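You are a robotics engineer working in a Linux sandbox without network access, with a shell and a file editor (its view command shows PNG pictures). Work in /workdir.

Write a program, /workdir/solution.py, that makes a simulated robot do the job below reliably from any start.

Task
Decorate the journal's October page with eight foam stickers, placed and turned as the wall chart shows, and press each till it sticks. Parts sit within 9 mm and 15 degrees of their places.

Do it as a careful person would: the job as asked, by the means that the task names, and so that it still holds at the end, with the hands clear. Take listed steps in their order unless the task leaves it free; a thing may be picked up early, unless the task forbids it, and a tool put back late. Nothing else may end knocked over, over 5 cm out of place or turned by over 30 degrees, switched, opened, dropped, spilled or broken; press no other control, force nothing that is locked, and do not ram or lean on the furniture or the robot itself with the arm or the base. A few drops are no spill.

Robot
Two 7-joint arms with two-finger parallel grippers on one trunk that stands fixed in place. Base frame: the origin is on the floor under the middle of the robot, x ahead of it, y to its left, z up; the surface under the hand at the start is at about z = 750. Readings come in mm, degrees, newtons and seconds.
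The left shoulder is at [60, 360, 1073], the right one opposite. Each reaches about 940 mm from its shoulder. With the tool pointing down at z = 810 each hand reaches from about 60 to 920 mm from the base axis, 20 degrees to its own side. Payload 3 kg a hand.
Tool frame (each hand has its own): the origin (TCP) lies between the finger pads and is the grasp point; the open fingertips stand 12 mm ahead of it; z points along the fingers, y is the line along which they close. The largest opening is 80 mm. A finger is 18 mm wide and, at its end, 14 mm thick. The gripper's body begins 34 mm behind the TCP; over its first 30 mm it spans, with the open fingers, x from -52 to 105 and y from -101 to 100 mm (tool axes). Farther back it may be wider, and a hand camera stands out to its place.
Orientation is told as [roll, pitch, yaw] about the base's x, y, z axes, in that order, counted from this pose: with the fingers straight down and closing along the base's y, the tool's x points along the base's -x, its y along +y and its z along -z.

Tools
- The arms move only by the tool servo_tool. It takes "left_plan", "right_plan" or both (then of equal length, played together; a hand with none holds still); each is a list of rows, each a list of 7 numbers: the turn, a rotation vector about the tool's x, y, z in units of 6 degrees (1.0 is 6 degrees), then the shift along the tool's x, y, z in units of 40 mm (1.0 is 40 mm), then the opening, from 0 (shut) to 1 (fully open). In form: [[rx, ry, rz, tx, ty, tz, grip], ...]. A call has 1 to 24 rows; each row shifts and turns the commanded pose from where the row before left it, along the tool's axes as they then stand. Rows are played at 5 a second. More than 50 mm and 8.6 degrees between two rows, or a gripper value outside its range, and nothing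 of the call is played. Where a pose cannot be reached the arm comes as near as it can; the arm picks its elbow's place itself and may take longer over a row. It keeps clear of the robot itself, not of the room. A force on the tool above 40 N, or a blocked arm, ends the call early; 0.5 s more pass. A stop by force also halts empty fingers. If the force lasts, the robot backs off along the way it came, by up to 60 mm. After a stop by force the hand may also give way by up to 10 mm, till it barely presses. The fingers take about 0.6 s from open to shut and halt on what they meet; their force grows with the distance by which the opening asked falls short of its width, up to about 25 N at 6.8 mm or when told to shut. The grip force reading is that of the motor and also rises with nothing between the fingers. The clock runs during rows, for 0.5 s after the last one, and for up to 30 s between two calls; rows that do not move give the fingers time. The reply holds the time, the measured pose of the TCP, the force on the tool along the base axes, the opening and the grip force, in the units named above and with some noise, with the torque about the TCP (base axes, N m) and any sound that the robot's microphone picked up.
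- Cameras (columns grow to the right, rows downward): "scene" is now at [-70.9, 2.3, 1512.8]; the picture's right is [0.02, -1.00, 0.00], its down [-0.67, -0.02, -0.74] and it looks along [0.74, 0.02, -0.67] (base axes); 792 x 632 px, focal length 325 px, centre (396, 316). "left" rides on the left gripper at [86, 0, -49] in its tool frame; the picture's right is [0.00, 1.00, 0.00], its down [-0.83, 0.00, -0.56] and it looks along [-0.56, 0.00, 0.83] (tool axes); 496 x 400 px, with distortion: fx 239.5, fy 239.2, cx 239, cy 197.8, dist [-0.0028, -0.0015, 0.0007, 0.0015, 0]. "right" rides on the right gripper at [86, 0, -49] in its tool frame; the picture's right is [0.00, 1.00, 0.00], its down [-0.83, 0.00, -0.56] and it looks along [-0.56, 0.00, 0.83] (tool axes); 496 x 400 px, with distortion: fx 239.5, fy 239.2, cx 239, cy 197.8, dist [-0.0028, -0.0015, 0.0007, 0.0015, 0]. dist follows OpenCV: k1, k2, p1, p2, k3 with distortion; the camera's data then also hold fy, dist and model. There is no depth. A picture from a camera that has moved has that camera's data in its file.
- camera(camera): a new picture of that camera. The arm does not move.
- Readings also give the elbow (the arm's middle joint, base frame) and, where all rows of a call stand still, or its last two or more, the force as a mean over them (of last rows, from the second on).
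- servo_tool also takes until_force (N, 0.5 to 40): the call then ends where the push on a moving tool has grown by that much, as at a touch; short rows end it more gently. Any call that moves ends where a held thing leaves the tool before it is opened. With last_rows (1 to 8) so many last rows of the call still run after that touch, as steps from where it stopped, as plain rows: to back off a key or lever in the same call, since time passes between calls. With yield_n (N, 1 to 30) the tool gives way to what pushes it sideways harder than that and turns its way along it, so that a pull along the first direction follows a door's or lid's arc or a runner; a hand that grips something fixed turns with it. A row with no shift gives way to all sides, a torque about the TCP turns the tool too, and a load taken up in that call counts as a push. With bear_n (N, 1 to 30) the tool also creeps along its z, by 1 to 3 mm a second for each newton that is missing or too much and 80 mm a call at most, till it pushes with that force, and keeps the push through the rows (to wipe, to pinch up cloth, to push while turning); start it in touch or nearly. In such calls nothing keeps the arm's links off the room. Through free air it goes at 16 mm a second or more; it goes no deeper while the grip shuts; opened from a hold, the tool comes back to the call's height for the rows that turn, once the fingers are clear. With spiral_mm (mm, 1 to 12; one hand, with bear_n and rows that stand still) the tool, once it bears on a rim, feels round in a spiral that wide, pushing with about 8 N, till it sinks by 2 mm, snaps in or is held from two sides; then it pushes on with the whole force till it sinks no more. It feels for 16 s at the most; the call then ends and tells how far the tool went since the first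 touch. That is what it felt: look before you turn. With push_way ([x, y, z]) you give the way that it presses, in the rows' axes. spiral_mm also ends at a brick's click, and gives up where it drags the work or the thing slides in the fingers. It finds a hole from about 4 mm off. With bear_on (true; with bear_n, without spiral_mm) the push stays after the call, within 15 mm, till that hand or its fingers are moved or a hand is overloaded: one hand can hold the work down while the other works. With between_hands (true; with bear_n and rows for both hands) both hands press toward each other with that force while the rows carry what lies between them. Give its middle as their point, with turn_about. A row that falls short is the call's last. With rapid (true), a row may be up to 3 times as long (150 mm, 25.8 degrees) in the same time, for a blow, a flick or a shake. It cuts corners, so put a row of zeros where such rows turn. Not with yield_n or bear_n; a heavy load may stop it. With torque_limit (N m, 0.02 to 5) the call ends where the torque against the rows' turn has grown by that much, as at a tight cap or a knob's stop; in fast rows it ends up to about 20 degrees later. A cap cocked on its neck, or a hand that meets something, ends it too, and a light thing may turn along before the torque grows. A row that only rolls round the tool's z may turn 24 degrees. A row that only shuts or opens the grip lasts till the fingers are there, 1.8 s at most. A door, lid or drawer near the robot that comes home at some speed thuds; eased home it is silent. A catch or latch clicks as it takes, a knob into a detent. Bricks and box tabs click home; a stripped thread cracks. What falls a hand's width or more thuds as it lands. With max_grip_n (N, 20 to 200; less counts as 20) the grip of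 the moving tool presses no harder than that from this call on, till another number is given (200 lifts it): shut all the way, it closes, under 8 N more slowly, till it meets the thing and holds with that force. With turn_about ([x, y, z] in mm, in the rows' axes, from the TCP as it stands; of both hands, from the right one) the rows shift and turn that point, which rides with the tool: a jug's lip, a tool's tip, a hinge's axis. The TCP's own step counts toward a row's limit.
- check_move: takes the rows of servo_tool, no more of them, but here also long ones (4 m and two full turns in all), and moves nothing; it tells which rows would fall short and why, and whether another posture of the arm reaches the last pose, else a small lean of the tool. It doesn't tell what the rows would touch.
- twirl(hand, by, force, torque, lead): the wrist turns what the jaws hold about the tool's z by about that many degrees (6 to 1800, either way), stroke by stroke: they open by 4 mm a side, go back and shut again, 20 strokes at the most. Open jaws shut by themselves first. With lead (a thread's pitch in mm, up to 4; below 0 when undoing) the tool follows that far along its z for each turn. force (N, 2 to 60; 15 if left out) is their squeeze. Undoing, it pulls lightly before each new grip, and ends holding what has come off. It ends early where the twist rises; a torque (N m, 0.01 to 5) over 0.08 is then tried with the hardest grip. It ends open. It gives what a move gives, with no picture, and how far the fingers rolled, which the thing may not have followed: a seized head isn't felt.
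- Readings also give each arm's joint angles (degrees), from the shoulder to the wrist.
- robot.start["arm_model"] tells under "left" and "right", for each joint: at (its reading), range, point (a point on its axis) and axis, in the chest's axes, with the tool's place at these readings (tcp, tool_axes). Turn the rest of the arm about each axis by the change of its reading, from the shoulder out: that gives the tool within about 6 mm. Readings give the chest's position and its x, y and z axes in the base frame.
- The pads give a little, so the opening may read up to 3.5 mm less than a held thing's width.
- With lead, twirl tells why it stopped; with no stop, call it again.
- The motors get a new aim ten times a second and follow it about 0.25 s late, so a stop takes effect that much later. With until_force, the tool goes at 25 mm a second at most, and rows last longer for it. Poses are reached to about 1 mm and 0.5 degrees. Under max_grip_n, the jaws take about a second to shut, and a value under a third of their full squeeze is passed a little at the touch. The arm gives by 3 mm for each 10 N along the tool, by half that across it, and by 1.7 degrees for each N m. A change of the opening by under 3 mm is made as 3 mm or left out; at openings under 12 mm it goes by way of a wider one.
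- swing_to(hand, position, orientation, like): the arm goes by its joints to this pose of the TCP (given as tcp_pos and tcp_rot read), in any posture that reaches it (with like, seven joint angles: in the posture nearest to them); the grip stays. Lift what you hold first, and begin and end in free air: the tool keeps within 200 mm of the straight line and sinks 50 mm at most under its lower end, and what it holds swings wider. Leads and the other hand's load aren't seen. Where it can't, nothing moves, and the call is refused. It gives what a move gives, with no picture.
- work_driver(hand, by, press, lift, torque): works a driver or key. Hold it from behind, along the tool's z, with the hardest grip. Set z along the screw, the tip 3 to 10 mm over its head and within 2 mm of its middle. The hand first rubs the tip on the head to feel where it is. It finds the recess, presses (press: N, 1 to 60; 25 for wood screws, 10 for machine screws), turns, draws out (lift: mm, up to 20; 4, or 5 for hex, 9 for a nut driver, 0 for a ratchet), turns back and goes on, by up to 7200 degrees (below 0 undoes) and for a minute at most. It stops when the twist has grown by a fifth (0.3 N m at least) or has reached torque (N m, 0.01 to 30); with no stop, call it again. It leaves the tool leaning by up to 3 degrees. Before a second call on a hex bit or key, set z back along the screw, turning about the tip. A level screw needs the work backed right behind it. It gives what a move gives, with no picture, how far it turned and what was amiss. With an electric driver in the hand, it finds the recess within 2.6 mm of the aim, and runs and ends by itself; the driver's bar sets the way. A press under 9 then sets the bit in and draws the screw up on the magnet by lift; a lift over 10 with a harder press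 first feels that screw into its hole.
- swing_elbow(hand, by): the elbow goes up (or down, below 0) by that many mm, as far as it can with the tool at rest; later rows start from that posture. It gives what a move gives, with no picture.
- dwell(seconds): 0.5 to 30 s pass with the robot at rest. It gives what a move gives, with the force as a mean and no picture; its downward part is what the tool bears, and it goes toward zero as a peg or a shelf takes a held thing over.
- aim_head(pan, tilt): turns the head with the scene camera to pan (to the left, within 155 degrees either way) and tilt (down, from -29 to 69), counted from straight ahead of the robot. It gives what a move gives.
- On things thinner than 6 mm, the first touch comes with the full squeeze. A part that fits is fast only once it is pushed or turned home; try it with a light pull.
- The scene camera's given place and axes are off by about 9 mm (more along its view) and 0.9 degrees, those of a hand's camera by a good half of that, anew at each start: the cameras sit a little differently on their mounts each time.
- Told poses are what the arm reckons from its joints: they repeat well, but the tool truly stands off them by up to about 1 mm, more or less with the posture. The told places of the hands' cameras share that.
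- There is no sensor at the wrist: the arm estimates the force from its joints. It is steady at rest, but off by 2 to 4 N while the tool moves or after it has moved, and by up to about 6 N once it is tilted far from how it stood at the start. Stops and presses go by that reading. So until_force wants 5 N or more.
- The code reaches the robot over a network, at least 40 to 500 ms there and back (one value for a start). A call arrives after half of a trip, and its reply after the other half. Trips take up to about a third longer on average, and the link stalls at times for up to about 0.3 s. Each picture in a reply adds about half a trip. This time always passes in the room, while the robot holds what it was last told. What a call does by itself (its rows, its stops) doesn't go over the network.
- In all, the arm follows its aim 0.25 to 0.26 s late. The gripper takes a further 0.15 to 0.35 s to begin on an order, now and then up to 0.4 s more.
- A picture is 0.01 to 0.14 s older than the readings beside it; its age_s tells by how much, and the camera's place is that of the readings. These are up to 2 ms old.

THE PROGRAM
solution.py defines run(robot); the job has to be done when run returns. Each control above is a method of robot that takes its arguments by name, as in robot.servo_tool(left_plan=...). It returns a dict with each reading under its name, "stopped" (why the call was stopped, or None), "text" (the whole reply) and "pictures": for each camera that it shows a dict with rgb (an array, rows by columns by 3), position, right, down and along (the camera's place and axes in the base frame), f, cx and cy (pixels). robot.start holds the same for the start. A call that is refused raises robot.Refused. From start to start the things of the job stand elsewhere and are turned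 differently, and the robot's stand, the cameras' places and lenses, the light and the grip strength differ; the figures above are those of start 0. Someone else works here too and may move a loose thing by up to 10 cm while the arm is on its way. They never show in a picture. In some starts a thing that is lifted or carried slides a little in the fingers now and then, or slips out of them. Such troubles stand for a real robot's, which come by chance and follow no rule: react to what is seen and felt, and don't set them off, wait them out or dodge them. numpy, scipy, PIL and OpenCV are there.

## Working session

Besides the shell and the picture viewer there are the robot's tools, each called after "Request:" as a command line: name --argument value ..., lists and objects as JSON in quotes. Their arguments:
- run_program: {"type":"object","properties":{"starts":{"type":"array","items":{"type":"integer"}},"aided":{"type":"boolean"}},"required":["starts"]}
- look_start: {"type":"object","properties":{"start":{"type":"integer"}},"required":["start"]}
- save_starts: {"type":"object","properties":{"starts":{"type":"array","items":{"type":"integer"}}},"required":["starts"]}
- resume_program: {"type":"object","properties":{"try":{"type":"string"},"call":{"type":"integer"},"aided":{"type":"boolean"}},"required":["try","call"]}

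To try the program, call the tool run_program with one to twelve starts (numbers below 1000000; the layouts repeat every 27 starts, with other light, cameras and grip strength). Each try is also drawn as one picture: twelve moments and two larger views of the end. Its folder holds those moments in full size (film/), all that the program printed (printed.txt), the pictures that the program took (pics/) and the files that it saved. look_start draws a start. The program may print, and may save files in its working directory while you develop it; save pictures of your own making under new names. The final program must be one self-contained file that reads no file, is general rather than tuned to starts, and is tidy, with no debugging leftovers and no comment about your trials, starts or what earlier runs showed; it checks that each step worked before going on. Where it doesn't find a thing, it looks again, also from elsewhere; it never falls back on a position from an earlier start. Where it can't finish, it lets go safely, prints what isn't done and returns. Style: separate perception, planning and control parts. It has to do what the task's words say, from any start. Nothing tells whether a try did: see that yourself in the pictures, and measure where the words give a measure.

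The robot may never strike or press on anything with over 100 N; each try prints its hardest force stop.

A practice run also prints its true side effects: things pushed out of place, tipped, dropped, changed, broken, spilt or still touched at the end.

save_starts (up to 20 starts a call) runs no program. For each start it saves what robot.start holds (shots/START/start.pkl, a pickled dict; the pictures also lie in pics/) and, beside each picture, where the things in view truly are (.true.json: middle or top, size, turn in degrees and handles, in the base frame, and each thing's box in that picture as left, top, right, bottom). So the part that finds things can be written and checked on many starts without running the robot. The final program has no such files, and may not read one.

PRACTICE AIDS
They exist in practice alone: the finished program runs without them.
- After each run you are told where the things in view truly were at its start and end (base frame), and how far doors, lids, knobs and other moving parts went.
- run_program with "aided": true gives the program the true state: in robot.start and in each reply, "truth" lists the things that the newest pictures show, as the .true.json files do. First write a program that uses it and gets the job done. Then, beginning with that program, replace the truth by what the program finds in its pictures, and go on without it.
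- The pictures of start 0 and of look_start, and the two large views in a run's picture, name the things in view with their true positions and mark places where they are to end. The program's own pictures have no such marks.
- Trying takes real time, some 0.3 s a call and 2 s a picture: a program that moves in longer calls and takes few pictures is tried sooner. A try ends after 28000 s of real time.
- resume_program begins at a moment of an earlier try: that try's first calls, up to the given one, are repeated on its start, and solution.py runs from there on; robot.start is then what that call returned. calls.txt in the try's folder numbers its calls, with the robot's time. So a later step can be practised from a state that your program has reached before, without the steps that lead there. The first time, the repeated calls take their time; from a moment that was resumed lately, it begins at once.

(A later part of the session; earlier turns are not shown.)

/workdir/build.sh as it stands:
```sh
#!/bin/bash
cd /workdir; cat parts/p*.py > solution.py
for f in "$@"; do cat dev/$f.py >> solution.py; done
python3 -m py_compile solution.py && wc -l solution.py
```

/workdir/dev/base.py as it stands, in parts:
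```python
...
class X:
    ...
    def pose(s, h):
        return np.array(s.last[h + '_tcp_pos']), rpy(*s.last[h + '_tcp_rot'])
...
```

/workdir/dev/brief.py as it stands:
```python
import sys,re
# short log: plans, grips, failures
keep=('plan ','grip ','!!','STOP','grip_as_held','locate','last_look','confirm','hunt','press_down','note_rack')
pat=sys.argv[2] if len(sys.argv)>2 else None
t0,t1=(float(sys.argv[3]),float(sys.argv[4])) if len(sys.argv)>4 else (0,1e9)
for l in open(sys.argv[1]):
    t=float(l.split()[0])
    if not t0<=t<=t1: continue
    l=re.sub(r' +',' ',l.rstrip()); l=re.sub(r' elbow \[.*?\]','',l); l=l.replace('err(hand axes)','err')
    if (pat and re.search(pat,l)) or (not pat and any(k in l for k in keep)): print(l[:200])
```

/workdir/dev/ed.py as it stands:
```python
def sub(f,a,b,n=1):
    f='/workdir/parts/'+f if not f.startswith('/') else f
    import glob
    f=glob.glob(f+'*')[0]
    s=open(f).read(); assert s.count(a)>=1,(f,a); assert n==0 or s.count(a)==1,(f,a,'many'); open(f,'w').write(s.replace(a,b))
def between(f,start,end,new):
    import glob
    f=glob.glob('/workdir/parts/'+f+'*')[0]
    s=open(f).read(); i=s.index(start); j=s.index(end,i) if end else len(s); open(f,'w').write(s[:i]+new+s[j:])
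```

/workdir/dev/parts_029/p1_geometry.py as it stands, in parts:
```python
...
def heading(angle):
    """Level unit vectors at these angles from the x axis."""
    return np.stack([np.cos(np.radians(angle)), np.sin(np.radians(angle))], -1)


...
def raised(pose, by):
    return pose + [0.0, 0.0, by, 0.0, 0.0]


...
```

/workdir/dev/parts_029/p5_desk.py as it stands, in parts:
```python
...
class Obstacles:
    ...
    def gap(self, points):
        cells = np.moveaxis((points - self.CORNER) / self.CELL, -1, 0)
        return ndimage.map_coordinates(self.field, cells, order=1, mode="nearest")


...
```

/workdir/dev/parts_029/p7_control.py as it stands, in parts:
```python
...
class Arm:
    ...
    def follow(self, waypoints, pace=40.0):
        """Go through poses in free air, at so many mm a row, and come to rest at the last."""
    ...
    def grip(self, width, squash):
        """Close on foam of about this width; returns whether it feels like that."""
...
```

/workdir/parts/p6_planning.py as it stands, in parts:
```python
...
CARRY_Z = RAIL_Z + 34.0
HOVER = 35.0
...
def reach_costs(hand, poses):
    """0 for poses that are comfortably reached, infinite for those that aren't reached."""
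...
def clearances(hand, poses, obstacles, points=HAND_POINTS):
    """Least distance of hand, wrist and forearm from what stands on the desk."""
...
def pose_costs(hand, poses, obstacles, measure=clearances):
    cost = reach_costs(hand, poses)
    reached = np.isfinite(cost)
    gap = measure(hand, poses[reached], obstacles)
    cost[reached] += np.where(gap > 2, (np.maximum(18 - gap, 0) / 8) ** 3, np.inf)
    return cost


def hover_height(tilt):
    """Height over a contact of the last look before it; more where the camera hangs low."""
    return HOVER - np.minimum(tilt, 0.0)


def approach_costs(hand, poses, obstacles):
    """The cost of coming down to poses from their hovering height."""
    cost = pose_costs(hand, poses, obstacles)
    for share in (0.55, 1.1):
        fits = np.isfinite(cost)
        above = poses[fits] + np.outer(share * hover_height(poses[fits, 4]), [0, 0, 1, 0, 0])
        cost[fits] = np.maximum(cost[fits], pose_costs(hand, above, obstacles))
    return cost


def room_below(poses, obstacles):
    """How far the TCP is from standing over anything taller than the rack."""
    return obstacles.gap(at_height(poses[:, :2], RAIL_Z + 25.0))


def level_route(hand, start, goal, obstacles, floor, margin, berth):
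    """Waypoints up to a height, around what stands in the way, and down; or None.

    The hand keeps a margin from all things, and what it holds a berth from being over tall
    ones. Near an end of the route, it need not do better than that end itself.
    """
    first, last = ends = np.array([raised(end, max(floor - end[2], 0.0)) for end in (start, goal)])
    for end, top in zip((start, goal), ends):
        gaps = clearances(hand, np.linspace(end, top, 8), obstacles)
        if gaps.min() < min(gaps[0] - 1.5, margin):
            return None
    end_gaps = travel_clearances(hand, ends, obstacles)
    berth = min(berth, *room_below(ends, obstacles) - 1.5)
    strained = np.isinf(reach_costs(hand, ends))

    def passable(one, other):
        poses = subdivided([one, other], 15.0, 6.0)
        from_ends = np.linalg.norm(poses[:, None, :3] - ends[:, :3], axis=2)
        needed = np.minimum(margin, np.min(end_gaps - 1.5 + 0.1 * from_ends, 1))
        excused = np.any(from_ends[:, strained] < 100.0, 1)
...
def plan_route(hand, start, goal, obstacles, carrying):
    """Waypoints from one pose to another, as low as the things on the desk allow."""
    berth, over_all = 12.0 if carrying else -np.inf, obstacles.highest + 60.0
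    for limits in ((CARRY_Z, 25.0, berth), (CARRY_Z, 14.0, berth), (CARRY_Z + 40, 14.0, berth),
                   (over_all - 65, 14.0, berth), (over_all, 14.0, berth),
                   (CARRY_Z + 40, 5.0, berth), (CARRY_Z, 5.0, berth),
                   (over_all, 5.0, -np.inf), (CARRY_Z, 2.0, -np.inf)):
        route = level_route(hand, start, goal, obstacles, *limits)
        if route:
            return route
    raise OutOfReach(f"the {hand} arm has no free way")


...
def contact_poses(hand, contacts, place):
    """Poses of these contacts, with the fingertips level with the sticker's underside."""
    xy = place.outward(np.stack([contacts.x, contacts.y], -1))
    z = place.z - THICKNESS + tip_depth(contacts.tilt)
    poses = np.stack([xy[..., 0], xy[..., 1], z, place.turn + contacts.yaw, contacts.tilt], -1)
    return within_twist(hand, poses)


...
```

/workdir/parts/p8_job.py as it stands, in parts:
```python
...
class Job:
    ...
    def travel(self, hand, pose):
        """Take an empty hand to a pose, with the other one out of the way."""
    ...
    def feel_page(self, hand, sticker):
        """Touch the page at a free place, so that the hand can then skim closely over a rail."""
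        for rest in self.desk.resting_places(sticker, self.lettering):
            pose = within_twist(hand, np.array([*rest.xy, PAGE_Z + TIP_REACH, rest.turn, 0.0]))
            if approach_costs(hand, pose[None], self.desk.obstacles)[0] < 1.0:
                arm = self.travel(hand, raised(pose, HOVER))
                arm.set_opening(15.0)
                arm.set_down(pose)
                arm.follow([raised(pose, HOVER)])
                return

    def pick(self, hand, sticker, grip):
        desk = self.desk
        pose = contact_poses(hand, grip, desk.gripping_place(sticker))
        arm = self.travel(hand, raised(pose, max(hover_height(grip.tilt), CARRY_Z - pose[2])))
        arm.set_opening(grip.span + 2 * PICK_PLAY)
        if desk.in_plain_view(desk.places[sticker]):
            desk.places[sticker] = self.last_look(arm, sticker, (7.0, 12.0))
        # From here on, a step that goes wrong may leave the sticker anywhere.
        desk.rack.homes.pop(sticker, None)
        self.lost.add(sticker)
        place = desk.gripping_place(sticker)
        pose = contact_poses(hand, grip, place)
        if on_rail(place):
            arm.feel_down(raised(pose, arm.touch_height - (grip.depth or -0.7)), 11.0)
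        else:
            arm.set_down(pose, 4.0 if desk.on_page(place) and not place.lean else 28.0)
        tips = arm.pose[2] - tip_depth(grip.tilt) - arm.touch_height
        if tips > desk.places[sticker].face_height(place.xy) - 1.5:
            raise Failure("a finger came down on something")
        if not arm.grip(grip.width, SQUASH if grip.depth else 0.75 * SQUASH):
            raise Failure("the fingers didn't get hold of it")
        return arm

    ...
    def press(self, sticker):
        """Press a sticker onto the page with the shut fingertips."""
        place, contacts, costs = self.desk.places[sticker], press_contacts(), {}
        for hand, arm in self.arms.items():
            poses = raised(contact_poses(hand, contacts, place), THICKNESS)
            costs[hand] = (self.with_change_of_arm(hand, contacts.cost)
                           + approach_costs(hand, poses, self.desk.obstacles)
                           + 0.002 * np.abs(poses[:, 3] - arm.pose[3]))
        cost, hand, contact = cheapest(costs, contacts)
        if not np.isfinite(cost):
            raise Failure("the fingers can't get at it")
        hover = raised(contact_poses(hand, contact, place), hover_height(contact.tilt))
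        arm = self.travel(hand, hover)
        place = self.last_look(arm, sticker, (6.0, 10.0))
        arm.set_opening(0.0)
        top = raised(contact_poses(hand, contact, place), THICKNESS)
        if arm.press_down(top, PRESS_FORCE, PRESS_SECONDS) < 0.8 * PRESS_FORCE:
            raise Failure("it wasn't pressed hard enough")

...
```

```bash
cd /workdir && cat > /tmp/e2.py <<'EOF'
exec(open('/workdir/dev/ed.py').read())
between('p6','def hover_height(tilt):','def room_below(','''def approach_costs(hand, poses, obstacles):
    """The cost of poses that are come to from a little above."""
    cost = pose_costs(hand, poses, obstacles)
    fits = np.isfinite(cost)
    cost[fits] = np.maximum(cost[fits], pose_costs(hand, raised(poses[fits], 15.0), obstacles))
    return cost


def way_up(hand, pose, rise, obstacles):
    """A pose above another, a little aside if that keeps the hand clearer; and the way's gap."""
    shifts = np.r_[[[0.0, 0.0]], min(0.4 * rise, 20.0) * heading(np.arange(0.0, 360.0, 45.0))]
    tops = raised(pose, rise) + np.pad(shifts, ((0, 0), (0, 3)))
    ways = np.linspace(pose, tops, 7)[1:]
    gaps = clearances(hand, ways.reshape(-1, 5), obstacles).reshape(ways.shape[:2])
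    merit = np.minimum(gaps, 14.0).mean(0) - 0.5 * shifts.any(1)
    best = np.argmax(merit - np.minimum(reach_costs(hand, tops), 50.0))
    return tops[best], gaps[:, best].min()


def hover_over(hand, pose, obstacles):
    """Where the last look before a contact is taken: higher where the camera hangs low."""
    rise = max(HOVER - min(pose[4], 0.0), CARRY_Z + 6.0 - pose[2])
    return way_up(hand, pose, rise, obstacles)[0]


''')
between('p6','''    first, last = ends = np.array([raised(end''','''    end_gaps = travel_clearances''','''    ends, gaps = zip(*(way_up(hand, end, max(floor - end[2], 0.0), obstacles)
                       for end in (start, goal)))
    own_gaps = clearances(hand, np.array([start, goal]), obstacles)
    if floor > CARRY_Z and np.any(gaps < np.minimum(own_gaps - 1.5, margin)):
        return None
    first, last = ends = np.array(ends)
''')
between('p6','''    for limits in ((CARRY_Z, 25.0''','''        route = level_route(''','''    for limits in ((CARRY_Z, 25.0, berth), (CARRY_Z, 14.0, berth), (CARRY_Z + 40, 14.0, berth),
                   (over_all - 65, 14.0, berth), (over_all, 14.0, berth), (over_all, 14.0, -np.inf),
                   (CARRY_Z + 40, 5.0, -np.inf), (CARRY_Z, 5.0, -np.inf)):
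''')
sub('p8','''        arm = self.travel(hand, raised(pose, max(hover_height(grip.tilt), CARRY_Z - pose[2])))
''','''        arm = self.travel(hand, hover_over(hand, pose, desk.obstacles))
''')
sub('p8','''        hover = raised(contact_poses(hand, contact, place), hover_height(contact.tilt))
        arm = self.travel(hand, hover)
''','''        pose = contact_poses(hand, contact, place)
        arm = self.travel(hand, hover_over(hand, pose, self.desk.obstacles))
''')
sub('p8',"arm = self.travel(hand, raised(pose, HOVER))","arm = self.travel(hand, hover_over(hand, pose, self.desk.obstacles))")
sub('p8',"arm.follow([raised(pose, HOVER)])","arm.follow([raised(pose, 20.0)])")
EOF
python3 /tmp/e2.py && ./build.sh debug e18 && cat dev/t_hover.py | head -30 && (timeout 560 python3 dev/t_plan3.py 0 3 5 8 11 14 17 20 23 26 > /tmp/plan_after.txt 2>&1; cat /tmp/plan_after.txt | cut -c1-260)
```

```text
2281 solution.py
exec(open('/workdir/dev/lib.py').read())
import re
d='runs/029_start1121'
def run_points(d):
    M=run_mounts(d); P=[]
    for h in HANDS:
        V=[v for v in (picview(f,80,M[h]) for f in run_pics(d)[:34] if f.endswith(h+'.png')) if abs(v.pose[4]-10)<1.5 and v.pose[2]>1000 and abs(v.pose[3])<2][:5]
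        P.append(stereo_points(V))
    return np.concatenate(P)
O=Obstacles(run_points(d))
p=np.array([658.8,143.7,764.6,35,-25.])
P=np.array([raised(p,z) for z in (0,12,25,40,60,80)])
print(clearances('right',P,O), travel_clearances('right',P,O))
p=np.array([657,143,764.6,54,-20.]); P=np.array([raised(p,z) for z in (0,12,25,40,60,80)]); print(clearances('right',P,O))
r=plan_route('right',raised(P[0]*0+[658.8,143.7,764.6,35,-25.],12),np.array([355.9,185.2,866.1,-36.3,0]),O,True); print(np.array(r))
Q=subdivided([np.array([658.8,143.7,776.6,35,-25.]),*r],15,6); print(travel_clearances('right',Q,O).round(0))
 0 dy   0 rack 781,-86 | icc R66/-14/5@-11:4 L96/0/0:1 | dot L72/0/5:3 | icl R54/-8/5:1 L114/-25/0:6 | mar R0/25/2@-12:6 | stw L84/-14/5:1 | cua R114/0/5:-0 L108/0/0:2 | chs R132/0/0:4 | cho R72/0/5:1 
 3 dy-100 rack 813,-170 | icc R60/-20/8@-7:6 L96/0/0:1 | dot R72/0/5:3 L114/0/0:1 | icl R54/-8/5:1 L114/-25/0:6 | mar R0/25/2@-12:6 | stw R84/0/5:-0 | cua R108/0/2:1 | chs R132/0/0:3 | cho R72/0/5:1 
 5 dy-100 rack 750,-172 | icc R96/-8/5:-0 L96/0/0:1 | dot R72/0/5:3 L114/0/0:1 | icl R60/0/5:1 L114/-25/0:6 | mar R72/-8/5:1 R0/-8/0:0 | stw R84/0/5:-0 | cua R108/0/2:1 | chs R132/0/0:3 | cho R72/0/5:1 
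 8 dy  50 rack 745,-52 | icc R96/-14/5:2 L96/0/0:1 | dot L126/0/0:5 | icl L60/0/5:-0 L114/-25/0:7 | mar R72/-20/8:4 R0/-14/0:1 | stw L84/0/5:1 | cua L108/0/2:1 | chs L132/-8/0:5 | cho R72/0/5:2 
11 dy -50 rack 763,-125 | icc R96/-14/5:1 L96/0/0:1 | dot L72/0/5:3 L114/0/0:0 | icl R60/0/5:1 L114/-25/0:7 | mar R72/-20/8:3 R0/-8/0:0 | stw R84/-8/5:0 | cua R108/0/2:1 | chs R132/0/0:3 | cho R72/0/5:1 
14 dy 100 rack 783,13 | icc L12/40/2@9:18 L96/0/0:0 | dot L66/-8/5:4 | icl L54/0/5:0 L114/-25/0:6 | mar L0/20/2@-11:6 L0/-8/0:0 | stw L84/0/5:-0 | cua L108/0/2:1 | chs L132/-8/0:5 | cho R66/-25/8@-8:5 
17 dy-100 rack 756,-182 | icc R96/-8/5:-0 L96/0/0:1 | dot R72/0/5:3 L114/0/0:1 | icl R60/0/5:1 L114/-25/0:6 | mar R72/-8/5:1 R0/-8/0:0 | stw R84/0/5:-0 | cua R108/0/2:1 | chs R132/0/0:3 | cho R72/0/5:1 
20 dy   0 rack 785,-80 | icc R12/25/5@13:10 L96/0/0:1 | dot L120/0/0:4 | icl R60/-8/5:1 L114/-25/0:6 | mar R0/-20/2@-11:11 | stw L84/-14/5:1 | cua R114/0/5:-0 L108/0/0:2 | chs R132/0/0:4 | cho R72/0/5:1 
23 dy   0 rack 751,-108 | icc R96/-14/5:1 L96/0/0:1 | dot L66/0/8:3 | icl R60/0/5:1 L114/-25/0:6 | mar R72/-14/5:2 R0/-8/0:0 | stw L84/-8/5:1 | cua R114/0/5:-0 L108/0/0:2 | chs R132/0/0:4 | cho R72/0/5:1 
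26 dy   0 rack 769,-79 | icc R66/-14/5@-11:3 L96/0/0:1 | dot L66/0/5:3 L114/0/0:0 | icl R60/-8/5:1 L114/-25/0:6 | mar R0/-20/2@-11:8 | stw L84/-8/5:1 | cua R114/0/5:-0 L108/0/0:2 | chs R132/0/0:4 | cho R72/0/5:1 
```

```bash
cd /workdir && cat >> dev/t_hover.py <<'EOF'
import time
for h in (0,):
    p=np.array([658.8,143.7,764.6,35,-25.]); t=time.time(); print(way_up('right',p,60.,O), time.time()-t)
EOF
python3 dev/t_hover.py; cat dev/sum.sh; cat dev/lost.py | head -30; grep -n "def run" solution.py
```

```text
[ 3.53  5.27  2.91  2.12 -2.    7.36] [-2.   -2.   -1.96  2.12 -2.    7.36]
[ 3.8   4.82  2.31  2.31 -1.47  4.67]
[[648.79 133.69 812.    35.   -25.  ]
 [355.9  185.2  866.1  -36.3    0.  ]
 [355.9  185.2  866.1  -36.3    0.  ]]
[-2.  7. 12. 19. 26. 35. 45. 55. 66. 66. 66. 66. 66. 66. 66. 66. 66. 67. 70. 73. 75. 78. 81. 84. 84.]
(array([644.66, 129.56, 824.6 ,  35.  , -25.  ]), np.float32(8.841492)) 0.002850055694580078
#!/bin/bash
# sum.sh RUN : short summary of each try of a run
for d in /workdir/runs/$1_*; do echo "== ${d##*/} $(head -1 $d/fin.txt 2>/dev/null) | $(sed -n 2p $d/fin.txt 2>/dev/null | cut -c1-160)"; python3 /workdir/dev/brief.py $d/log.txt '!! (lay|pick|press|hunt|park|travel|plan|prepare|withdraw|let_go)|  hunt| hunt [a-z]+( [a-z]+)?$|swing' | cut -c1-${2:-110} | head -${3:-14}; done
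import sys,re,glob,json
for d in sorted(glob.glob('/workdir/runs/%s_*'%sys.argv[1])):
    L=open(d+'/log.txt').read().split('\n'); T=[json.loads(l) for l in open(d+'/truth.txt')]
    seen=set()
    for i,l in enumerate(L):
        m=re.search(r'^ *(\S+) c(\d+) +hunt (.*)',l)
        if m: t0,c0,name=float(m[1]),int(m[2]),m[3].strip(); conf=[]
        if ' confirm ' in l: conf.append(re.sub(r'.*confirm ','',l).strip())
        if '!! hunt' in l:
            c1=int(l.split()[1][1:]); n='foam %s sticker'%name
            tr=[t[3][n] for t in T if c0<t[0]<=c1 and n in t[3]]
            last=[t[3][n] for t in T if n in t[3]][-1]
            key=(name,str(tr[-1:]))
            if key in seen: continue
            seen.add(key)
            print(d[-4:],name[:6],'t%.0f'%t0,'views',len(tr),tr[-1] if tr else ('unseen',last),'conf',[c[:44] for c in conf[:2]])
2149:def run(robot):
2257:def run(robot):
```

```bash
cd /workdir && ./build.sh debug knock fin && cat dev/knock.py dev/fin.py
```

```text
2293 solution.py

def _survey(job, pose):
    """page and stickers relative to it, from a fixed pose of the left hand"""
    arm = job.travel('left', pose); v = arm.look()
    if not job.note_page(v): return None
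    out = {}
    for k in job.stickers:
        if job.desk.on_page(job.desk.places[k]):
            s = k.pattern.search(v, job.desk.places[k], 14, 30)
            if s: job.desk.places[k] = s.place; out[k] = s.place.relative_to(job.desk.page)
    return out

def _knock(job, sign, pace=45.0):
    """knock the journal along x; returns each sticker's slip"""
    desk = job.desk; arm = job.arms['left']
    job.see_page(); arm.set_opening(80)
    def watch(): return aimed_poses(np.r_[desk.page.xy, PAGE_Z], 215.0, [0.0], [20.0])[0]
    before = _survey(job, watch()); p0 = desk.page
    start = desk.page.outward([-sign * (105 + 9 + 62), 55.0])
    at = np.r_[start, TABLE_Z + 12 + 2.0, 0.0, 0.0]
    job.travel('left', raised(at, 50)); arm.set_opening(0.0); arm.follow([raised(at, 10)]); arm.follow([at], 4.0)
    stop = arm.shift(np.r_[sign * 80.0 * heading(desk.page.turn), 0], pace, rest=0)
    arm.shift(np.r_[-sign * 8.0, 0, 0], 8); arm.shift(-DOWN * 50, 25); arm.set_opening(80)
    desk.page_moved_to(Place(p0.x + sign * 20, *p0[1:])); job.see_page()
    after = _survey(job, watch())
    slips = {k: (after[k].xy - before[k].xy, wrapped(after[k].turn - before[k].turn)) for k in before if k in after}
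    return slips, 'page moved %s %.1f %s' % (desk.page.xy - p0.xy, desk.page.turn - p0.turn, stop or '')

_run = run
def run(robot):
    _run(robot); job = _S['job']; out = open('fin.txt', 'w')
    print('t %.0f' % _S['t'], 'moves', [job.moves[k] for k in job.stickers], file=out, flush=True)
    try:
        slips, text = _knock(job, -1)
        print(text, ' '.join('%s %.1f' % (_name(k)[:5], np.linalg.norm(s[0])) for k, s in slips.items()), file=out, flush=True)
        job.see_page(); job.withdraw()
    except Exception as e:
        print('knock failed', repr(e), file=out, flush=True)
```

Request:
run_program --starts '[2012,2013,2014,2015,2016,2017,2018,2019,2020,2021,2022,2023]' --aided true

```text
start 2012: the program ran to its end; ended at 1292 s after 686 calls; force stops 0; side effects: none; picture: runs/030_start2012/film.png
truly, at the start (base frame, mm): foam ice cream sticker middle [851.0, 14.0, 780.0], turned -89.0 degrees; foam donut sticker middle [721.0, 67.0, 780.0], turned -89.0 degrees; foam ice lolly sticker middle [781.0, 68.0, 780.0], turned -89.0 degrees; foam macaron sticker middle [849.0, 69.0, 780.0], turned -89.0 degrees; foam cupcake sticker middle [724.0, -45.0, 780.0], turned -89.0 degrees; foam cheesecake sticker middle [783.0, 12.0, 780.0], turned -89.0 degrees; foam chocolate cake sticker middle [784.0, -44.0, 780.0], turned -89.0 degrees; foam strawberry sticker middle [723.0, 11.0, 780.0], turned -89.0 degrees; magenta gel pen cap middle [658.0, 203.0, 885.0], turned 67.0 degrees; black fineliner cap middle [669.0, 179.0, 879.0], turned 64.0 degrees; pink highlighter cap middle [675.0, 235.0, 866.0], turned 77.0 degrees; thermal printer design dial middle [629.0, -152.0, 807.0], turned to -0.0 degrees (shut -45.0,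 open 45.0); thermal printer power switch middle [625.0, -199.0, 805.0], slid to 0.0 (shut 0.0, open 10.0); blue fineliner cap middle [693.0, 168.0, 879.0], turned 82.0 degrees; print key middle [627.0, -180.0, 802.0], slid to -0.0 (shut 0.0, open 2.0); grey fineliner cap middle [704.0, 247.0, 879.0], turned 170.0 degrees
truly, at the end (base frame, mm): foam ice cream sticker middle [660.0, 370.0, 759.0], turned -79.0 degrees; foam donut sticker middle [670.0, 324.0, 759.0], turned -86.0 degrees; foam ice lolly sticker middle [662.0, 282.0, 759.0], turned -115.0 degrees; foam cupcake sticker middle [510.0, 375.0, 759.0], turned -70.0 degrees; foam cheesecake sticker middle [507.0, 332.0, 759.0], turned -89.0 degrees; foam chocolate cake sticker middle [513.0, 282.0, 759.0], turned -108.0 degrees; foam strawberry sticker middle [559.0, 381.0, 759.0], turned -90.0 degrees; macaron sticker middle [563.0, 579.0, 761.0], turned -91.0 degrees; sticker sheet fold middle [572.0, 613.0, 761.0], turned to 0.0 degrees (shut 0.0, open 70.0); cheesecake sticker middle [557.0, 618.0, 762.0], turned -94.0 degrees; ice cream sticker middle [617.0, 586.0, 758.0], turned -94.0 degrees; sticker pack end flap middle [535.0, 616.0, 764.0], turned to -0.0 degrees (shut 0.0, open 178.0); sticker book cover middle [570.0, 595.0, 757.0], turned to -0.0 degrees (shut 0.0, open 175.0); sticker sheet fold middle [541.0, 615.0, 762.0], turned to -0.0 degrees (shut 0.0, open 70.0); tracker page fold middle [587.0, 522.0, 758.0], turned to 0.9 degrees (shut 0.0, open 60.0); clear sticker sheet middle [618.0, 610.0, 758.0], turned -94.0 degrees
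truly, parts that move: thermal printer design dial turns from -45 (shut) to 45 (open) degrees: -0 at the start, -0 to -0 on the way, -0 at the end; thermal printer power switch slides from 0 (shut) to 10 (open) mm: 0 at the start, 0 to 0 on the way, 0 at the end; print key slides from 0 (shut) to 2 (open) mm: -0 at the start, -0 to -0 on the way, -0 at the end; sticker sheet fold turns from 0 (shut) to 70 (open) degrees: 0 at the start, 0 to 0 on the way, 0 at the end; sticker pack end flap turns from 0 (shut) to 178 (open) degrees: -0 at the start, -0 to -0 on the way, -0 at the end; sticker book cover turns from 0 (shut) to 175 (open) degrees: -0 at the start, -0 to -0 on the way, -0 at the end; tracker page fold turns from 0 (shut) to 60 (open) degrees: 0.9 at the start, 0 to 0.9 on the way, 0.9 at the end; thermal printer lid turns from 0 (shut) to 105 (open) degrees: -0 at the start, -0 to -0 on the way, -0 at the end
Done: the sticker for 28 mm from the page's left and 30 mm from its top, off by 0.9 mm and 0 degrees.
Done: the sticker for 77 mm from the page's left and 24 mm from its top, off by 1.7 mm and 3 degrees.
Done: the sticker for 120 mm from the page's left and 33 mm from its top, off by 1.4 mm and 6 degrees.
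Not done: the sticker for 119 mm from the page's left and 99 mm from its top: no grip on it is within reach and clear of other things.
Done: the sticker for 19 mm from the page's left and 135 mm from its top, off by 0.9 mm and 0 degrees.
Done: the sticker for 23 mm from the page's left and 183 mm from its top, off by 0.8 mm and 0 degrees.
Done: the sticker for 68 mm from the page's left and 185 mm from its top, off by 2.0 mm and 1 degrees.
Done: the sticker for 117 mm from the page's left and 180 mm from its top, off by 2.3 mm and 1 degrees.

start 2013: the program ran to its end; ended at 1085 s after 498 calls; force stops 0; side effects: none; picture: runs/030_start2013/film.png
truly, at the start (base frame, mm): foam ice cream sticker middle [854.0, -70.0, 780.0], turned -84.0 degrees; foam donut sticker middle [720.0, -28.0, 780.0], turned -84.0 degrees; foam ice lolly sticker middle [780.0, -21.0, 780.0], turned -84.0 degrees; foam macaron sticker middle [847.0, -14.0, 780.0], turned -84.0 degrees; foam cupcake sticker middle [732.0, -139.0, 780.0], turned -84.0 degrees; foam cheesecake sticker middle [786.0, -77.0, 780.0], turned -84.0 degrees; foam chocolate cake sticker middle [791.0, -133.0, 780.0], turned -84.0 degrees; foam strawberry sticker middle [726.0, -83.0, 780.0], turned -84.0 degrees; magenta gel pen cap middle [658.0, 103.0, 885.0], turned 67.0 degrees; pink highlighter cap middle [675.0, 135.0, 866.0], turned 77.0 degrees; black fineliner cap middle [669.0, 79.0, 879.0], turned 64.0 degrees; grey fineliner cap middle [704.0, 147.0, 879.0], turned 170.0 degrees; blue fineliner cap middle [693.0, 68.0, 879.0], turned 82.0 degrees; mint highlighter cap middle [728.0, 125.0, 866.0], turned 119.0 degrees; lilac highlighter cap middle [724.0, 85.0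, 866.0], turned 78.0 degrees; magenta gel pen middle [668.0, 104.0, 827.0], turned 67.0 degrees
truly, at the end (base frame, mm): foam ice cream sticker middle [662.0, 269.0, 759.0], turned -80.0 degrees; foam donut sticker middle [672.0, 223.0, 759.0], turned -88.0 degrees; foam ice lolly sticker middle [664.0, 182.0, 759.0], turned -112.0 degrees; foam macaron sticker middle [598.0, 181.0, 759.0], turned -89.0 degrees; foam cupcake sticker middle [513.0, 276.0, 759.0], turned -69.0 degrees; foam cheesecake sticker middle [508.0, 232.0, 759.0], turned -89.0 degrees; foam chocolate cake sticker middle [515.0, 185.0, 759.0], turned -110.0 degrees; foam strawberry sticker middle [560.0, 280.0, 759.0], turned -90.0 degrees; cupcake sticker middle [558.0, 548.0, 762.0], turned -94.0 degrees; donut sticker middle [606.0, 541.0, 759.0], turned -94.0 degrees; sticker sheet fold middle [572.0, 513.0, 761.0], turned to 0.0 degrees (shut 0.0, open 70.0); clear sticker sheet middle [618.0, 510.0, 758.0], turned -94.0 degrees; washi tape roll middle [535.0, 618.0, 757.0], turned -20.0 degrees; sticker pack middle [633.0, 509.0, 757.0], turned -94.0 degrees; sticker book cover middle [570.0, 495.0, 757.0], turned to -0.0 degrees (shut 0.0, open 175.0); macaron sticker middle [563.0, 479.0, 761.0], turned -91.0 degrees
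truly, parts that move: sticker sheet fold turns from 0 (shut) to 70 (open) degrees: 0 at the start, 0 to 0 on the way, 0 at the end; sticker pack end flap turns from 0 (shut) to 178 (open) degrees: -0 at the start, -0 to -0 on the way, -0 at the end; sticker sheet fold turns from 0 (shut) to 70 (open) degrees: -0 at the start, -0 to -0 on the way, -0 at the end; thermal printer power switch slides from 0 (shut) to 10 (open) mm: 0 at the start, 0 to 0 on the way, 0 at the end; sticker sheet fold turns from 0 (shut) to 70 (open) degrees: 0 at the start, 0 to 0 on the way, 0 at the end; thermal printer design dial turns from -45 (shut) to 45 (open) degrees: -0 at the start, -0 to -0 on the way, -0 at the end; october page turns from 0 (shut) to 178 (open) degrees: -0 at the start, -0 to -0 on the way, -0 at the end; tracker page turns from 0 (shut) to 124 (open) degrees: -0.3 at the start, -1.4 to -0.3 on the way, -1.4 at the end
Done: the sticker for 28 mm from the page's left and 30 mm from its top, off by 0.3 mm and 0 degrees.
Done: the sticker for 77 mm from the page's left and 24 mm from its top, off by 1.7 mm and 2 degrees.
Done: the sticker for 120 mm from the page's left and 33 mm from its top, off by 1.2 mm and 2 degrees.
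Done: the sticker for 119 mm from the page's left and 99 mm from its top, off by 0.6 mm and 0 degrees.
Done: the sticker for 19 mm from the page's left and 135 mm from its top, off by 1.5 mm and 0 degrees.
Done: the sticker for 23 mm from the page's left and 183 mm from its top, off by 0.1 mm and 0 degrees.
Done: the sticker for 68 mm from the page's left and 185 mm from its top, off by 1.3 mm and 1 degrees.
Done: the sticker for 117 mm from the page's left and 180 mm from its top, off by 1.2 mm and 0 degrees.

start 2014: the program ran to its end; ended at 1007 s after 487 calls; force stops 1, the hardest at 47 N; side effects: none; picture: runs/030_start2014/film.png
truly, at the start (base frame, mm): foam ice cream sticker middle [821.0, -43.0, 780.0], turned -93.0 degrees; foam donut sticker middle [696.0, 19.0, 780.0], turned -93.0 degrees; foam ice lolly sticker middle [756.0, 16.0, 780.0], turned -93.0 degrees; foam macaron sticker middle [824.0, 13.0, 780.0], turned -93.0 degrees; foam cupcake sticker middle [690.0, -93.0, 780.0], turned -93.0 degrees; foam cheesecake sticker middle [753.0, -40.0, 780.0], turned -93.0 degrees; foam chocolate cake sticker middle [750.0, -96.0, 780.0], turned -93.0 degrees; foam strawberry sticker middle [693.0, -37.0, 780.0], turned -93.0 degrees; magenta gel pen cap middle [658.0, 153.0, 885.0], turned 67.0 degrees; pink highlighter cap middle [675.0, 185.0, 866.0], turned 77.0 degrees; black fineliner cap middle [669.0, 129.0, 879.0], turned 64.0 degrees; grey fineliner cap middle [704.0, 197.0, 879.0], turned 170.0 degrees; blue fineliner cap middle [693.0, 118.0, 879.0], turned 82.0 degrees; mint highlighter cap middle [728.0, 175.0, 866.0], turned 119.0 degrees; thermal printer power switch middle [625.0, -249.0, 805.0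], slid to 0.0 (shut 0.0, open 10.0); thermal printer design dial middle [629.0, -202.0, 807.0], turned to -0.0 degrees (shut -45.0, open 45.0)
truly, at the end (base frame, mm): foam ice cream sticker middle [662.0, 320.0, 759.0], turned -79.0 degrees; foam donut sticker middle [672.0, 275.0, 759.0], turned -80.0 degrees; foam ice lolly sticker middle [666.0, 233.0, 759.0], turned -113.0 degrees; foam macaron sticker middle [597.0, 231.0, 759.0], turned -92.0 degrees; foam cupcake sticker middle [512.0, 323.0, 759.0], turned -68.0 degrees; foam cheesecake sticker middle [508.0, 281.0, 759.0], turned -89.0 degrees; foam chocolate cake sticker middle [515.0, 232.0, 759.0], turned -111.0 degrees; foam strawberry sticker middle [558.0, 328.0, 759.0], turned -90.0 degrees; cheesecake sticker middle [557.0, 568.0, 762.0], turned -94.0 degrees; sticker sheet fold middle [572.0, 563.0, 761.0], turned to 0.0 degrees (shut 0.0, open 70.0); cupcake sticker middle [558.0, 598.0, 762.0], turned -94.0 degrees; donut sticker middle [606.0, 591.0, 759.0], turned -94.0 degrees; macaron sticker middle [563.0, 529.0, 761.0], turned -91.0 degrees; clear sticker sheet middle [618.0, 560.0, 758.0], turned -94.0 degrees; sticker book cover middle [570.0, 545.0, 757.0], turned to -0.0 degrees (shut 0.0, open 175.0); ice cream sticker middle [617.0, 536.0, 758.0], turned -94.0 degrees
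truly, parts that move: thermal printer power switch slides from 0 (shut) to 10 (open) mm: 0 at the start, 0 to 0 on the way, 0 at the end; thermal printer design dial turns from -45 (shut) to 45 (open) degrees: -0 at the start, -0 to -0 on the way, -0 at the end; print key slides from 0 (shut) to 2 (open) mm: -0 at the start, -0 to -0 on the way, -0 at the end; sticker sheet fold turns from 0 (shut) to 70 (open) degrees: 0 at the start, 0 to 0 on the way, 0 at the end; sticker pack end flap turns from 0 (shut) to 178 (open) degrees: -0 at the start, -0 to -0 on the way, -0 at the end; thermal printer lid turns from 0 (shut) to 105 (open) degrees: -0 at the start, -0 to -0 on the way, -0 at the end; sticker sheet fold turns from 0 (shut) to 70 (open) degrees: 0 at the start, 0 to 0 on the way, 0 at the end; sticker sheet fold turns from 0 (shut) to 70 (open) degrees: -0 at the start, -0 to -0 on the way, -0 at the end
Done: the sticker for 28 mm from the page's left and 30 mm from its top, off by 0.6 mm and 0 degrees.
Done: the sticker for 77 mm from the page's left and 24 mm from its top, off by 1.4 mm and 9 degrees.
Done: the sticker for 120 mm from the page's left and 33 mm from its top, off by 1.6 mm and 4 degrees.
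Done: the sticker for 119 mm from the page's left and 99 mm from its top, off by 1.1 mm and 3 degrees.
Done: the sticker for 19 mm from the page's left and 135 mm from its top, off by 2.6 mm and 1 degrees.
Done: the sticker for 23 mm from the page's left and 183 mm from its top, off by 0.9 mm and 1 degrees.
Done: the sticker for 68 mm from the page's left and 185 mm from its top, off by 2.5 mm and 0 degrees.
Done: the sticker for 117 mm from the page's left and 180 mm from its top, off by 1.4 mm and 1 degrees.

start 2015: the program ran to its end; ended at 955 s after 494 calls; force stops 0; side effects: none; picture: runs/030_start2015/film.png
truly, at the start (base frame, mm): foam ice cream sticker middle [824.0, -183.0, 780.0], turned -91.0 degrees; foam donut sticker middle [696.0, -125.0, 780.0], turned -91.0 degrees; foam ice lolly sticker middle [756.0, -126.0, 780.0], turned -91.0 degrees; foam macaron sticker middle [824.0, -127.0, 780.0], turned -91.0 degrees; foam cupcake sticker middle [695.0, -237.0, 780.0], turned -91.0 degrees; foam cheesecake sticker middle [756.0, -182.0, 780.0], turned -91.0 degrees; foam chocolate cake sticker middle [755.0, -238.0, 780.0], turned -91.0 degrees; foam strawberry sticker middle [696.0, -181.0, 780.0], turned -91.0 degrees; thermal printer design dial middle [629.0, -352.0, 807.0], turned to -0.0 degrees (shut -45.0, open 45.0); pencil middle [560.0, -200.0, 754.0], turned -12.0 degrees; magenta gel pen cap middle [658.0, 3.0, 885.0], turned 67.0 degrees; print key middle [627.0, -380.0, 802.0], slid to -0.0 (shut 0.0, open 2.0); thermal printer power switch middle [625.0, -399.0, 805.0], slid to 0.0 (shut 0.0, open 10.0); purple pen cap middle [558.0, -140.0, 755.0], turned 31.0 degrees; black fineliner cap middle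 [669.0, -21.0, 879.0], turned 64.0 degrees; pink highlighter cap middle [675.0, 35.0, 866.0], turned 77.0 degrees
truly, at the end (base frame, mm): foam ice cream sticker middle [660.0, 171.0, 759.0], turned -80.0 degrees; foam donut sticker middle [670.0, 124.0, 759.0], turned -94.0 degrees; foam ice lolly sticker middle [661.0, 84.0, 759.0], turned -113.0 degrees; foam macaron sticker middle [594.0, 82.0, 759.0], turned -89.0 degrees; foam cupcake sticker middle [511.0, 178.0, 759.0], turned -69.0 degrees; foam cheesecake sticker middle [507.0, 132.0, 759.0], turned -89.0 degrees; foam chocolate cake sticker middle [513.0, 85.0, 759.0], turned -110.0 degrees; foam strawberry sticker middle [558.0, 179.0, 759.0], turned -90.0 degrees; star sticker sheet middle [600.0, 590.0, 750.0], turned -97.0 degrees; washi tape roll middle [535.0, 518.0, 757.0], turned -20.0 degrees; thermal printer power switch middle [625.0, -399.0, 805.0], slid to 0.0 (shut 0.0, open 10.0); cupcake sticker middle [558.0, 448.0, 762.0], turned -94.0 degrees; print key middle [627.0, -380.0, 802.0], slid to -0.0 (shut 0.0, open 2.0); donut sticker middle [606.0, 441.0, 759.0], turned -94.0 degrees; washi tape roll middle [715.0, 585.0, 757.0], turned -90.0 degrees; chocolate cake sticker middle [646.0, 441.0, 757.0], turned -94.0 degrees
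truly, parts that move: thermal printer design dial turns from -45 (shut) to 45 (open) degrees: -0 at the start, -0 to -0 on the way, -0 at the end; print key slides from 0 (shut) to 2 (open) mm: -0 at the start, -0 to -0 on the way, -0 at the end; thermal printer power switch slides from 0 (shut) to 10 (open) mm: 0 at the start, 0 to 0 on the way, 0 at the end; thermal printer lid turns from 0 (shut) to 105 (open) degrees: -0 at the start, -0 to -0 on the way, -0 at the end; tracker page fold turns from 0 (shut) to 60 (open) degrees: 0 at the start, 0 to 0.2 on the way, 0.2 at the end; tracker page fold turns from 0 (shut) to 60 (open) degrees: -0.6 at the start, -0.7 to -0.6 on the way, -0.7 at the end; tracker page fold turns from 0 (shut) to 60 (open) degrees: 0 at the start, 0 to 0 on the way, 0 at the end; october page turns from 0 (shut) to 178 (open) degrees: -0 at the start, -0 to -0 on the way, -0 at the end
Done: the sticker for 28 mm from the page's left and 30 mm from its top, off by 1.1 mm and 0 degrees.
Done: the sticker for 77 mm from the page's left and 24 mm from its top, off by 1.1 mm and 4 degrees.
Done: the sticker for 120 mm from the page's left and 33 mm from its top, off by 0.8 mm and 4 degrees.
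Done: the sticker for 119 mm from the page's left and 99 mm from its top, off by 1.2 mm and 1 degrees.
Done: the sticker for 19 mm from the page's left and 136 mm from its top, off by 2.3 mm and 1 degrees.
Done: the sticker for 23 mm from the page's left and 183 mm from its top, off by 2.1 mm and 0 degrees.
Done: the sticker for 68 mm from the page's left and 185 mm from its top, off by 0.9 mm and 3 degrees.
Done: the sticker for 117 mm from the page's left and 180 mm from its top, off by 0.7 mm and 0 degrees.

start 2016: the program ran to its end; ended at 852 s after 450 calls; force stops 0; side effects: none; picture: runs/030_start2016/film.png
truly, at the start (base frame, mm): foam ice cream sticker middle [865.0, -82.0, 780.0], turned -86.0 degrees; foam donut sticker middle [732.0, -36.0, 780.0], turned -86.0 degrees; foam ice lolly sticker middle [792.0, -32.0, 780.0], turned -86.0 degrees; foam macaron sticker middle [860.0, -26.0, 780.0], turned -86.0 degrees; foam cupcake sticker middle [741.0, -148.0, 780.0], turned -86.0 degrees; foam cheesecake sticker middle [797.0, -87.0, 780.0], turned -86.0 degrees; foam chocolate cake sticker middle [801.0, -143.0, 780.0], turned -86.0 degrees; foam strawberry sticker middle [737.0, -92.0, 780.0], turned -86.0 degrees; thermal printer power switch middle [625.0, -299.0, 805.0], slid to 0.0 (shut 0.0, open 10.0); thermal printer design dial middle [629.0, -252.0, 807.0], turned to -0.0 degrees (shut -45.0, open 45.0); print key middle [627.0, -280.0, 802.0], slid to -0.0 (shut 0.0, open 2.0); magenta gel pen cap middle [658.0, 103.0, 885.0], turned 67.0 degrees; pink highlighter cap middle [675.0, 135.0, 866.0], turned 77.0 degrees; black fineliner cap middle [669.0, 79.0, 879.0], turned 64.0 degrees; thermal printer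 lid middle [699.0, -280.0, 805.0], turned to -0.0 degrees (shut 0.0, open 105.0); grey fineliner cap middle [704.0, 147.0, 879.0], turned 170.0 degrees
truly, at the end (base frame, mm): foam ice cream sticker middle [662.0, 268.0, 759.0], turned -79.0 degrees; foam donut sticker middle [669.0, 222.0, 759.0], turned -95.0 degrees; foam ice lolly sticker middle [663.0, 181.0, 759.0], turned -113.0 degrees; foam macaron sticker middle [595.0, 180.0, 759.0], turned -90.0 degrees; foam cupcake sticker middle [511.0, 274.0, 759.0], turned -69.0 degrees; foam cheesecake sticker middle [507.0, 231.0, 759.0], turned -88.0 degrees; foam chocolate cake sticker middle [512.0, 182.0, 759.0], turned -111.0 degrees; foam strawberry sticker middle [558.0, 278.0, 759.0], turned -90.0 degrees; cupcake sticker middle [558.0, 548.0, 762.0], turned -94.0 degrees; donut sticker middle [606.0, 541.0, 759.0], turned -94.0 degrees; cheesecake sticker middle [557.0, 518.0, 762.0], turned -94.0 degrees; sticker sheet fold middle [572.0, 513.0, 761.0], turned to 0.0 degrees (shut 0.0, open 70.0); sticker sheet fold middle [541.0, 515.0, 762.0], turned to -0.0 degrees (shut 0.0, open 70.0); washi tape roll middle [535.0, 618.0, 757.0], turned -20.0 degrees; clear sticker sheet middle [618.0, 510.0, 758.0], turned -94.0 degrees; chocolate cake sticker middle [646.0, 540.0, 757.0], turned -94.0 degrees
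truly, parts that move: thermal printer power switch slides from 0 (shut) to 10 (open) mm: 0 at the start, 0 to 0 on the way, 0 at the end; thermal printer design dial turns from -45 (shut) to 45 (open) degrees: -0 at the start, -0 to -0 on the way, -0 at the end; print key slides from 0 (shut) to 2 (open) mm: -0 at the start, -0 to -0 on the way, -0 at the end; thermal printer lid turns from 0 (shut) to 105 (open) degrees: -0 at the start, -0 to -0 on the way, -0 at the end; sticker sheet fold turns from 0 (shut) to 70 (open) degrees: 0 at the start, 0 to 0 on the way, 0 at the end; sticker pack end flap turns from 0 (shut) to 178 (open) degrees: -0 at the start, -0 to -0 on the way, -0 at the end; sticker sheet fold turns from 0 (shut) to 70 (open) degrees: 0 at the start, 0 to 0 on the way, 0 at the end; sticker sheet fold turns from 0 (shut) to 70 (open) degrees: -0 at the start, -0 to -0 on the way, -0 at the end
Done: the sticker for 28 mm from the page's left and 30 mm from its top, off by 1.7 mm and 0 degrees.
Done: the sticker for 77 mm from the page's left and 24 mm from its top, off by 1.1 mm and 6 degrees.
Done: the sticker for 120 mm from the page's left and 33 mm from its top, off by 1.3 mm and 4 degrees.
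Done: the sticker for 119 mm from the page's left and 99 mm from its top, off by 0.4 mm and 0 degrees.
Done: the sticker for 19 mm from the page's left and 136 mm from its top, off by 2.0 mm and 1 degrees.
Done: the sticker for 23 mm from the page's left and 183 mm from its top, off by 0.7 mm and 0 degrees.
Done: the sticker for 68 mm from the page's left and 185 mm from its top, off by 2.3 mm and 2 degrees.
Done: the sticker for 117 mm from the page's left and 180 mm from its top, off by 2.2 mm and 1 degrees.

start 2017: the program ran to its end; ended at 1156 s after 598 calls; force stops 1, the hardest at 40 N; side effects: none; picture: runs/030_start2017/film.png
truly, at the start (base frame, mm): foam ice cream sticker middle [835.0, -146.0, 780.0], turned -105.0 degrees; foam donut sticker middle [725.0, -59.0, 780.0], turned -105.0 degrees; foam ice lolly sticker middle [783.0, -74.0, 780.0], turned -105.0 degrees; foam macaron sticker middle [849.0, -92.0, 780.0], turned -105.0 degrees; foam cupcake sticker middle [696.0, -167.0, 780.0], turned -105.0 degrees; foam cheesecake sticker middle [769.0, -128.0, 780.0], turned -105.0 degrees; foam chocolate cake sticker middle [754.0, -182.0, 780.0], turned -105.0 degrees; foam strawberry sticker middle [711.0, -113.0, 780.0], turned -105.0 degrees; grey fineliner cap middle [704.0, 97.0, 879.0], turned 170.0 degrees; pink highlighter cap middle [675.0, 85.0, 866.0], turned 77.0 degrees; magenta gel pen cap middle [658.0, 53.0, 885.0], turned 67.0 degrees; mint highlighter cap middle [728.0, 75.0, 866.0], turned 119.0 degrees; black fineliner cap middle [669.0, 29.0, 879.0], turned 64.0 degrees; blue fineliner cap middle [693.0, 18.0, 879.0], turned 82.0 degrees; lilac highlighter cap middle [724.0, 35.0, 866.0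], turned 78.0 degrees; grey fineliner middle [703.0, 88.0, 824.0], turned 170.0 degrees
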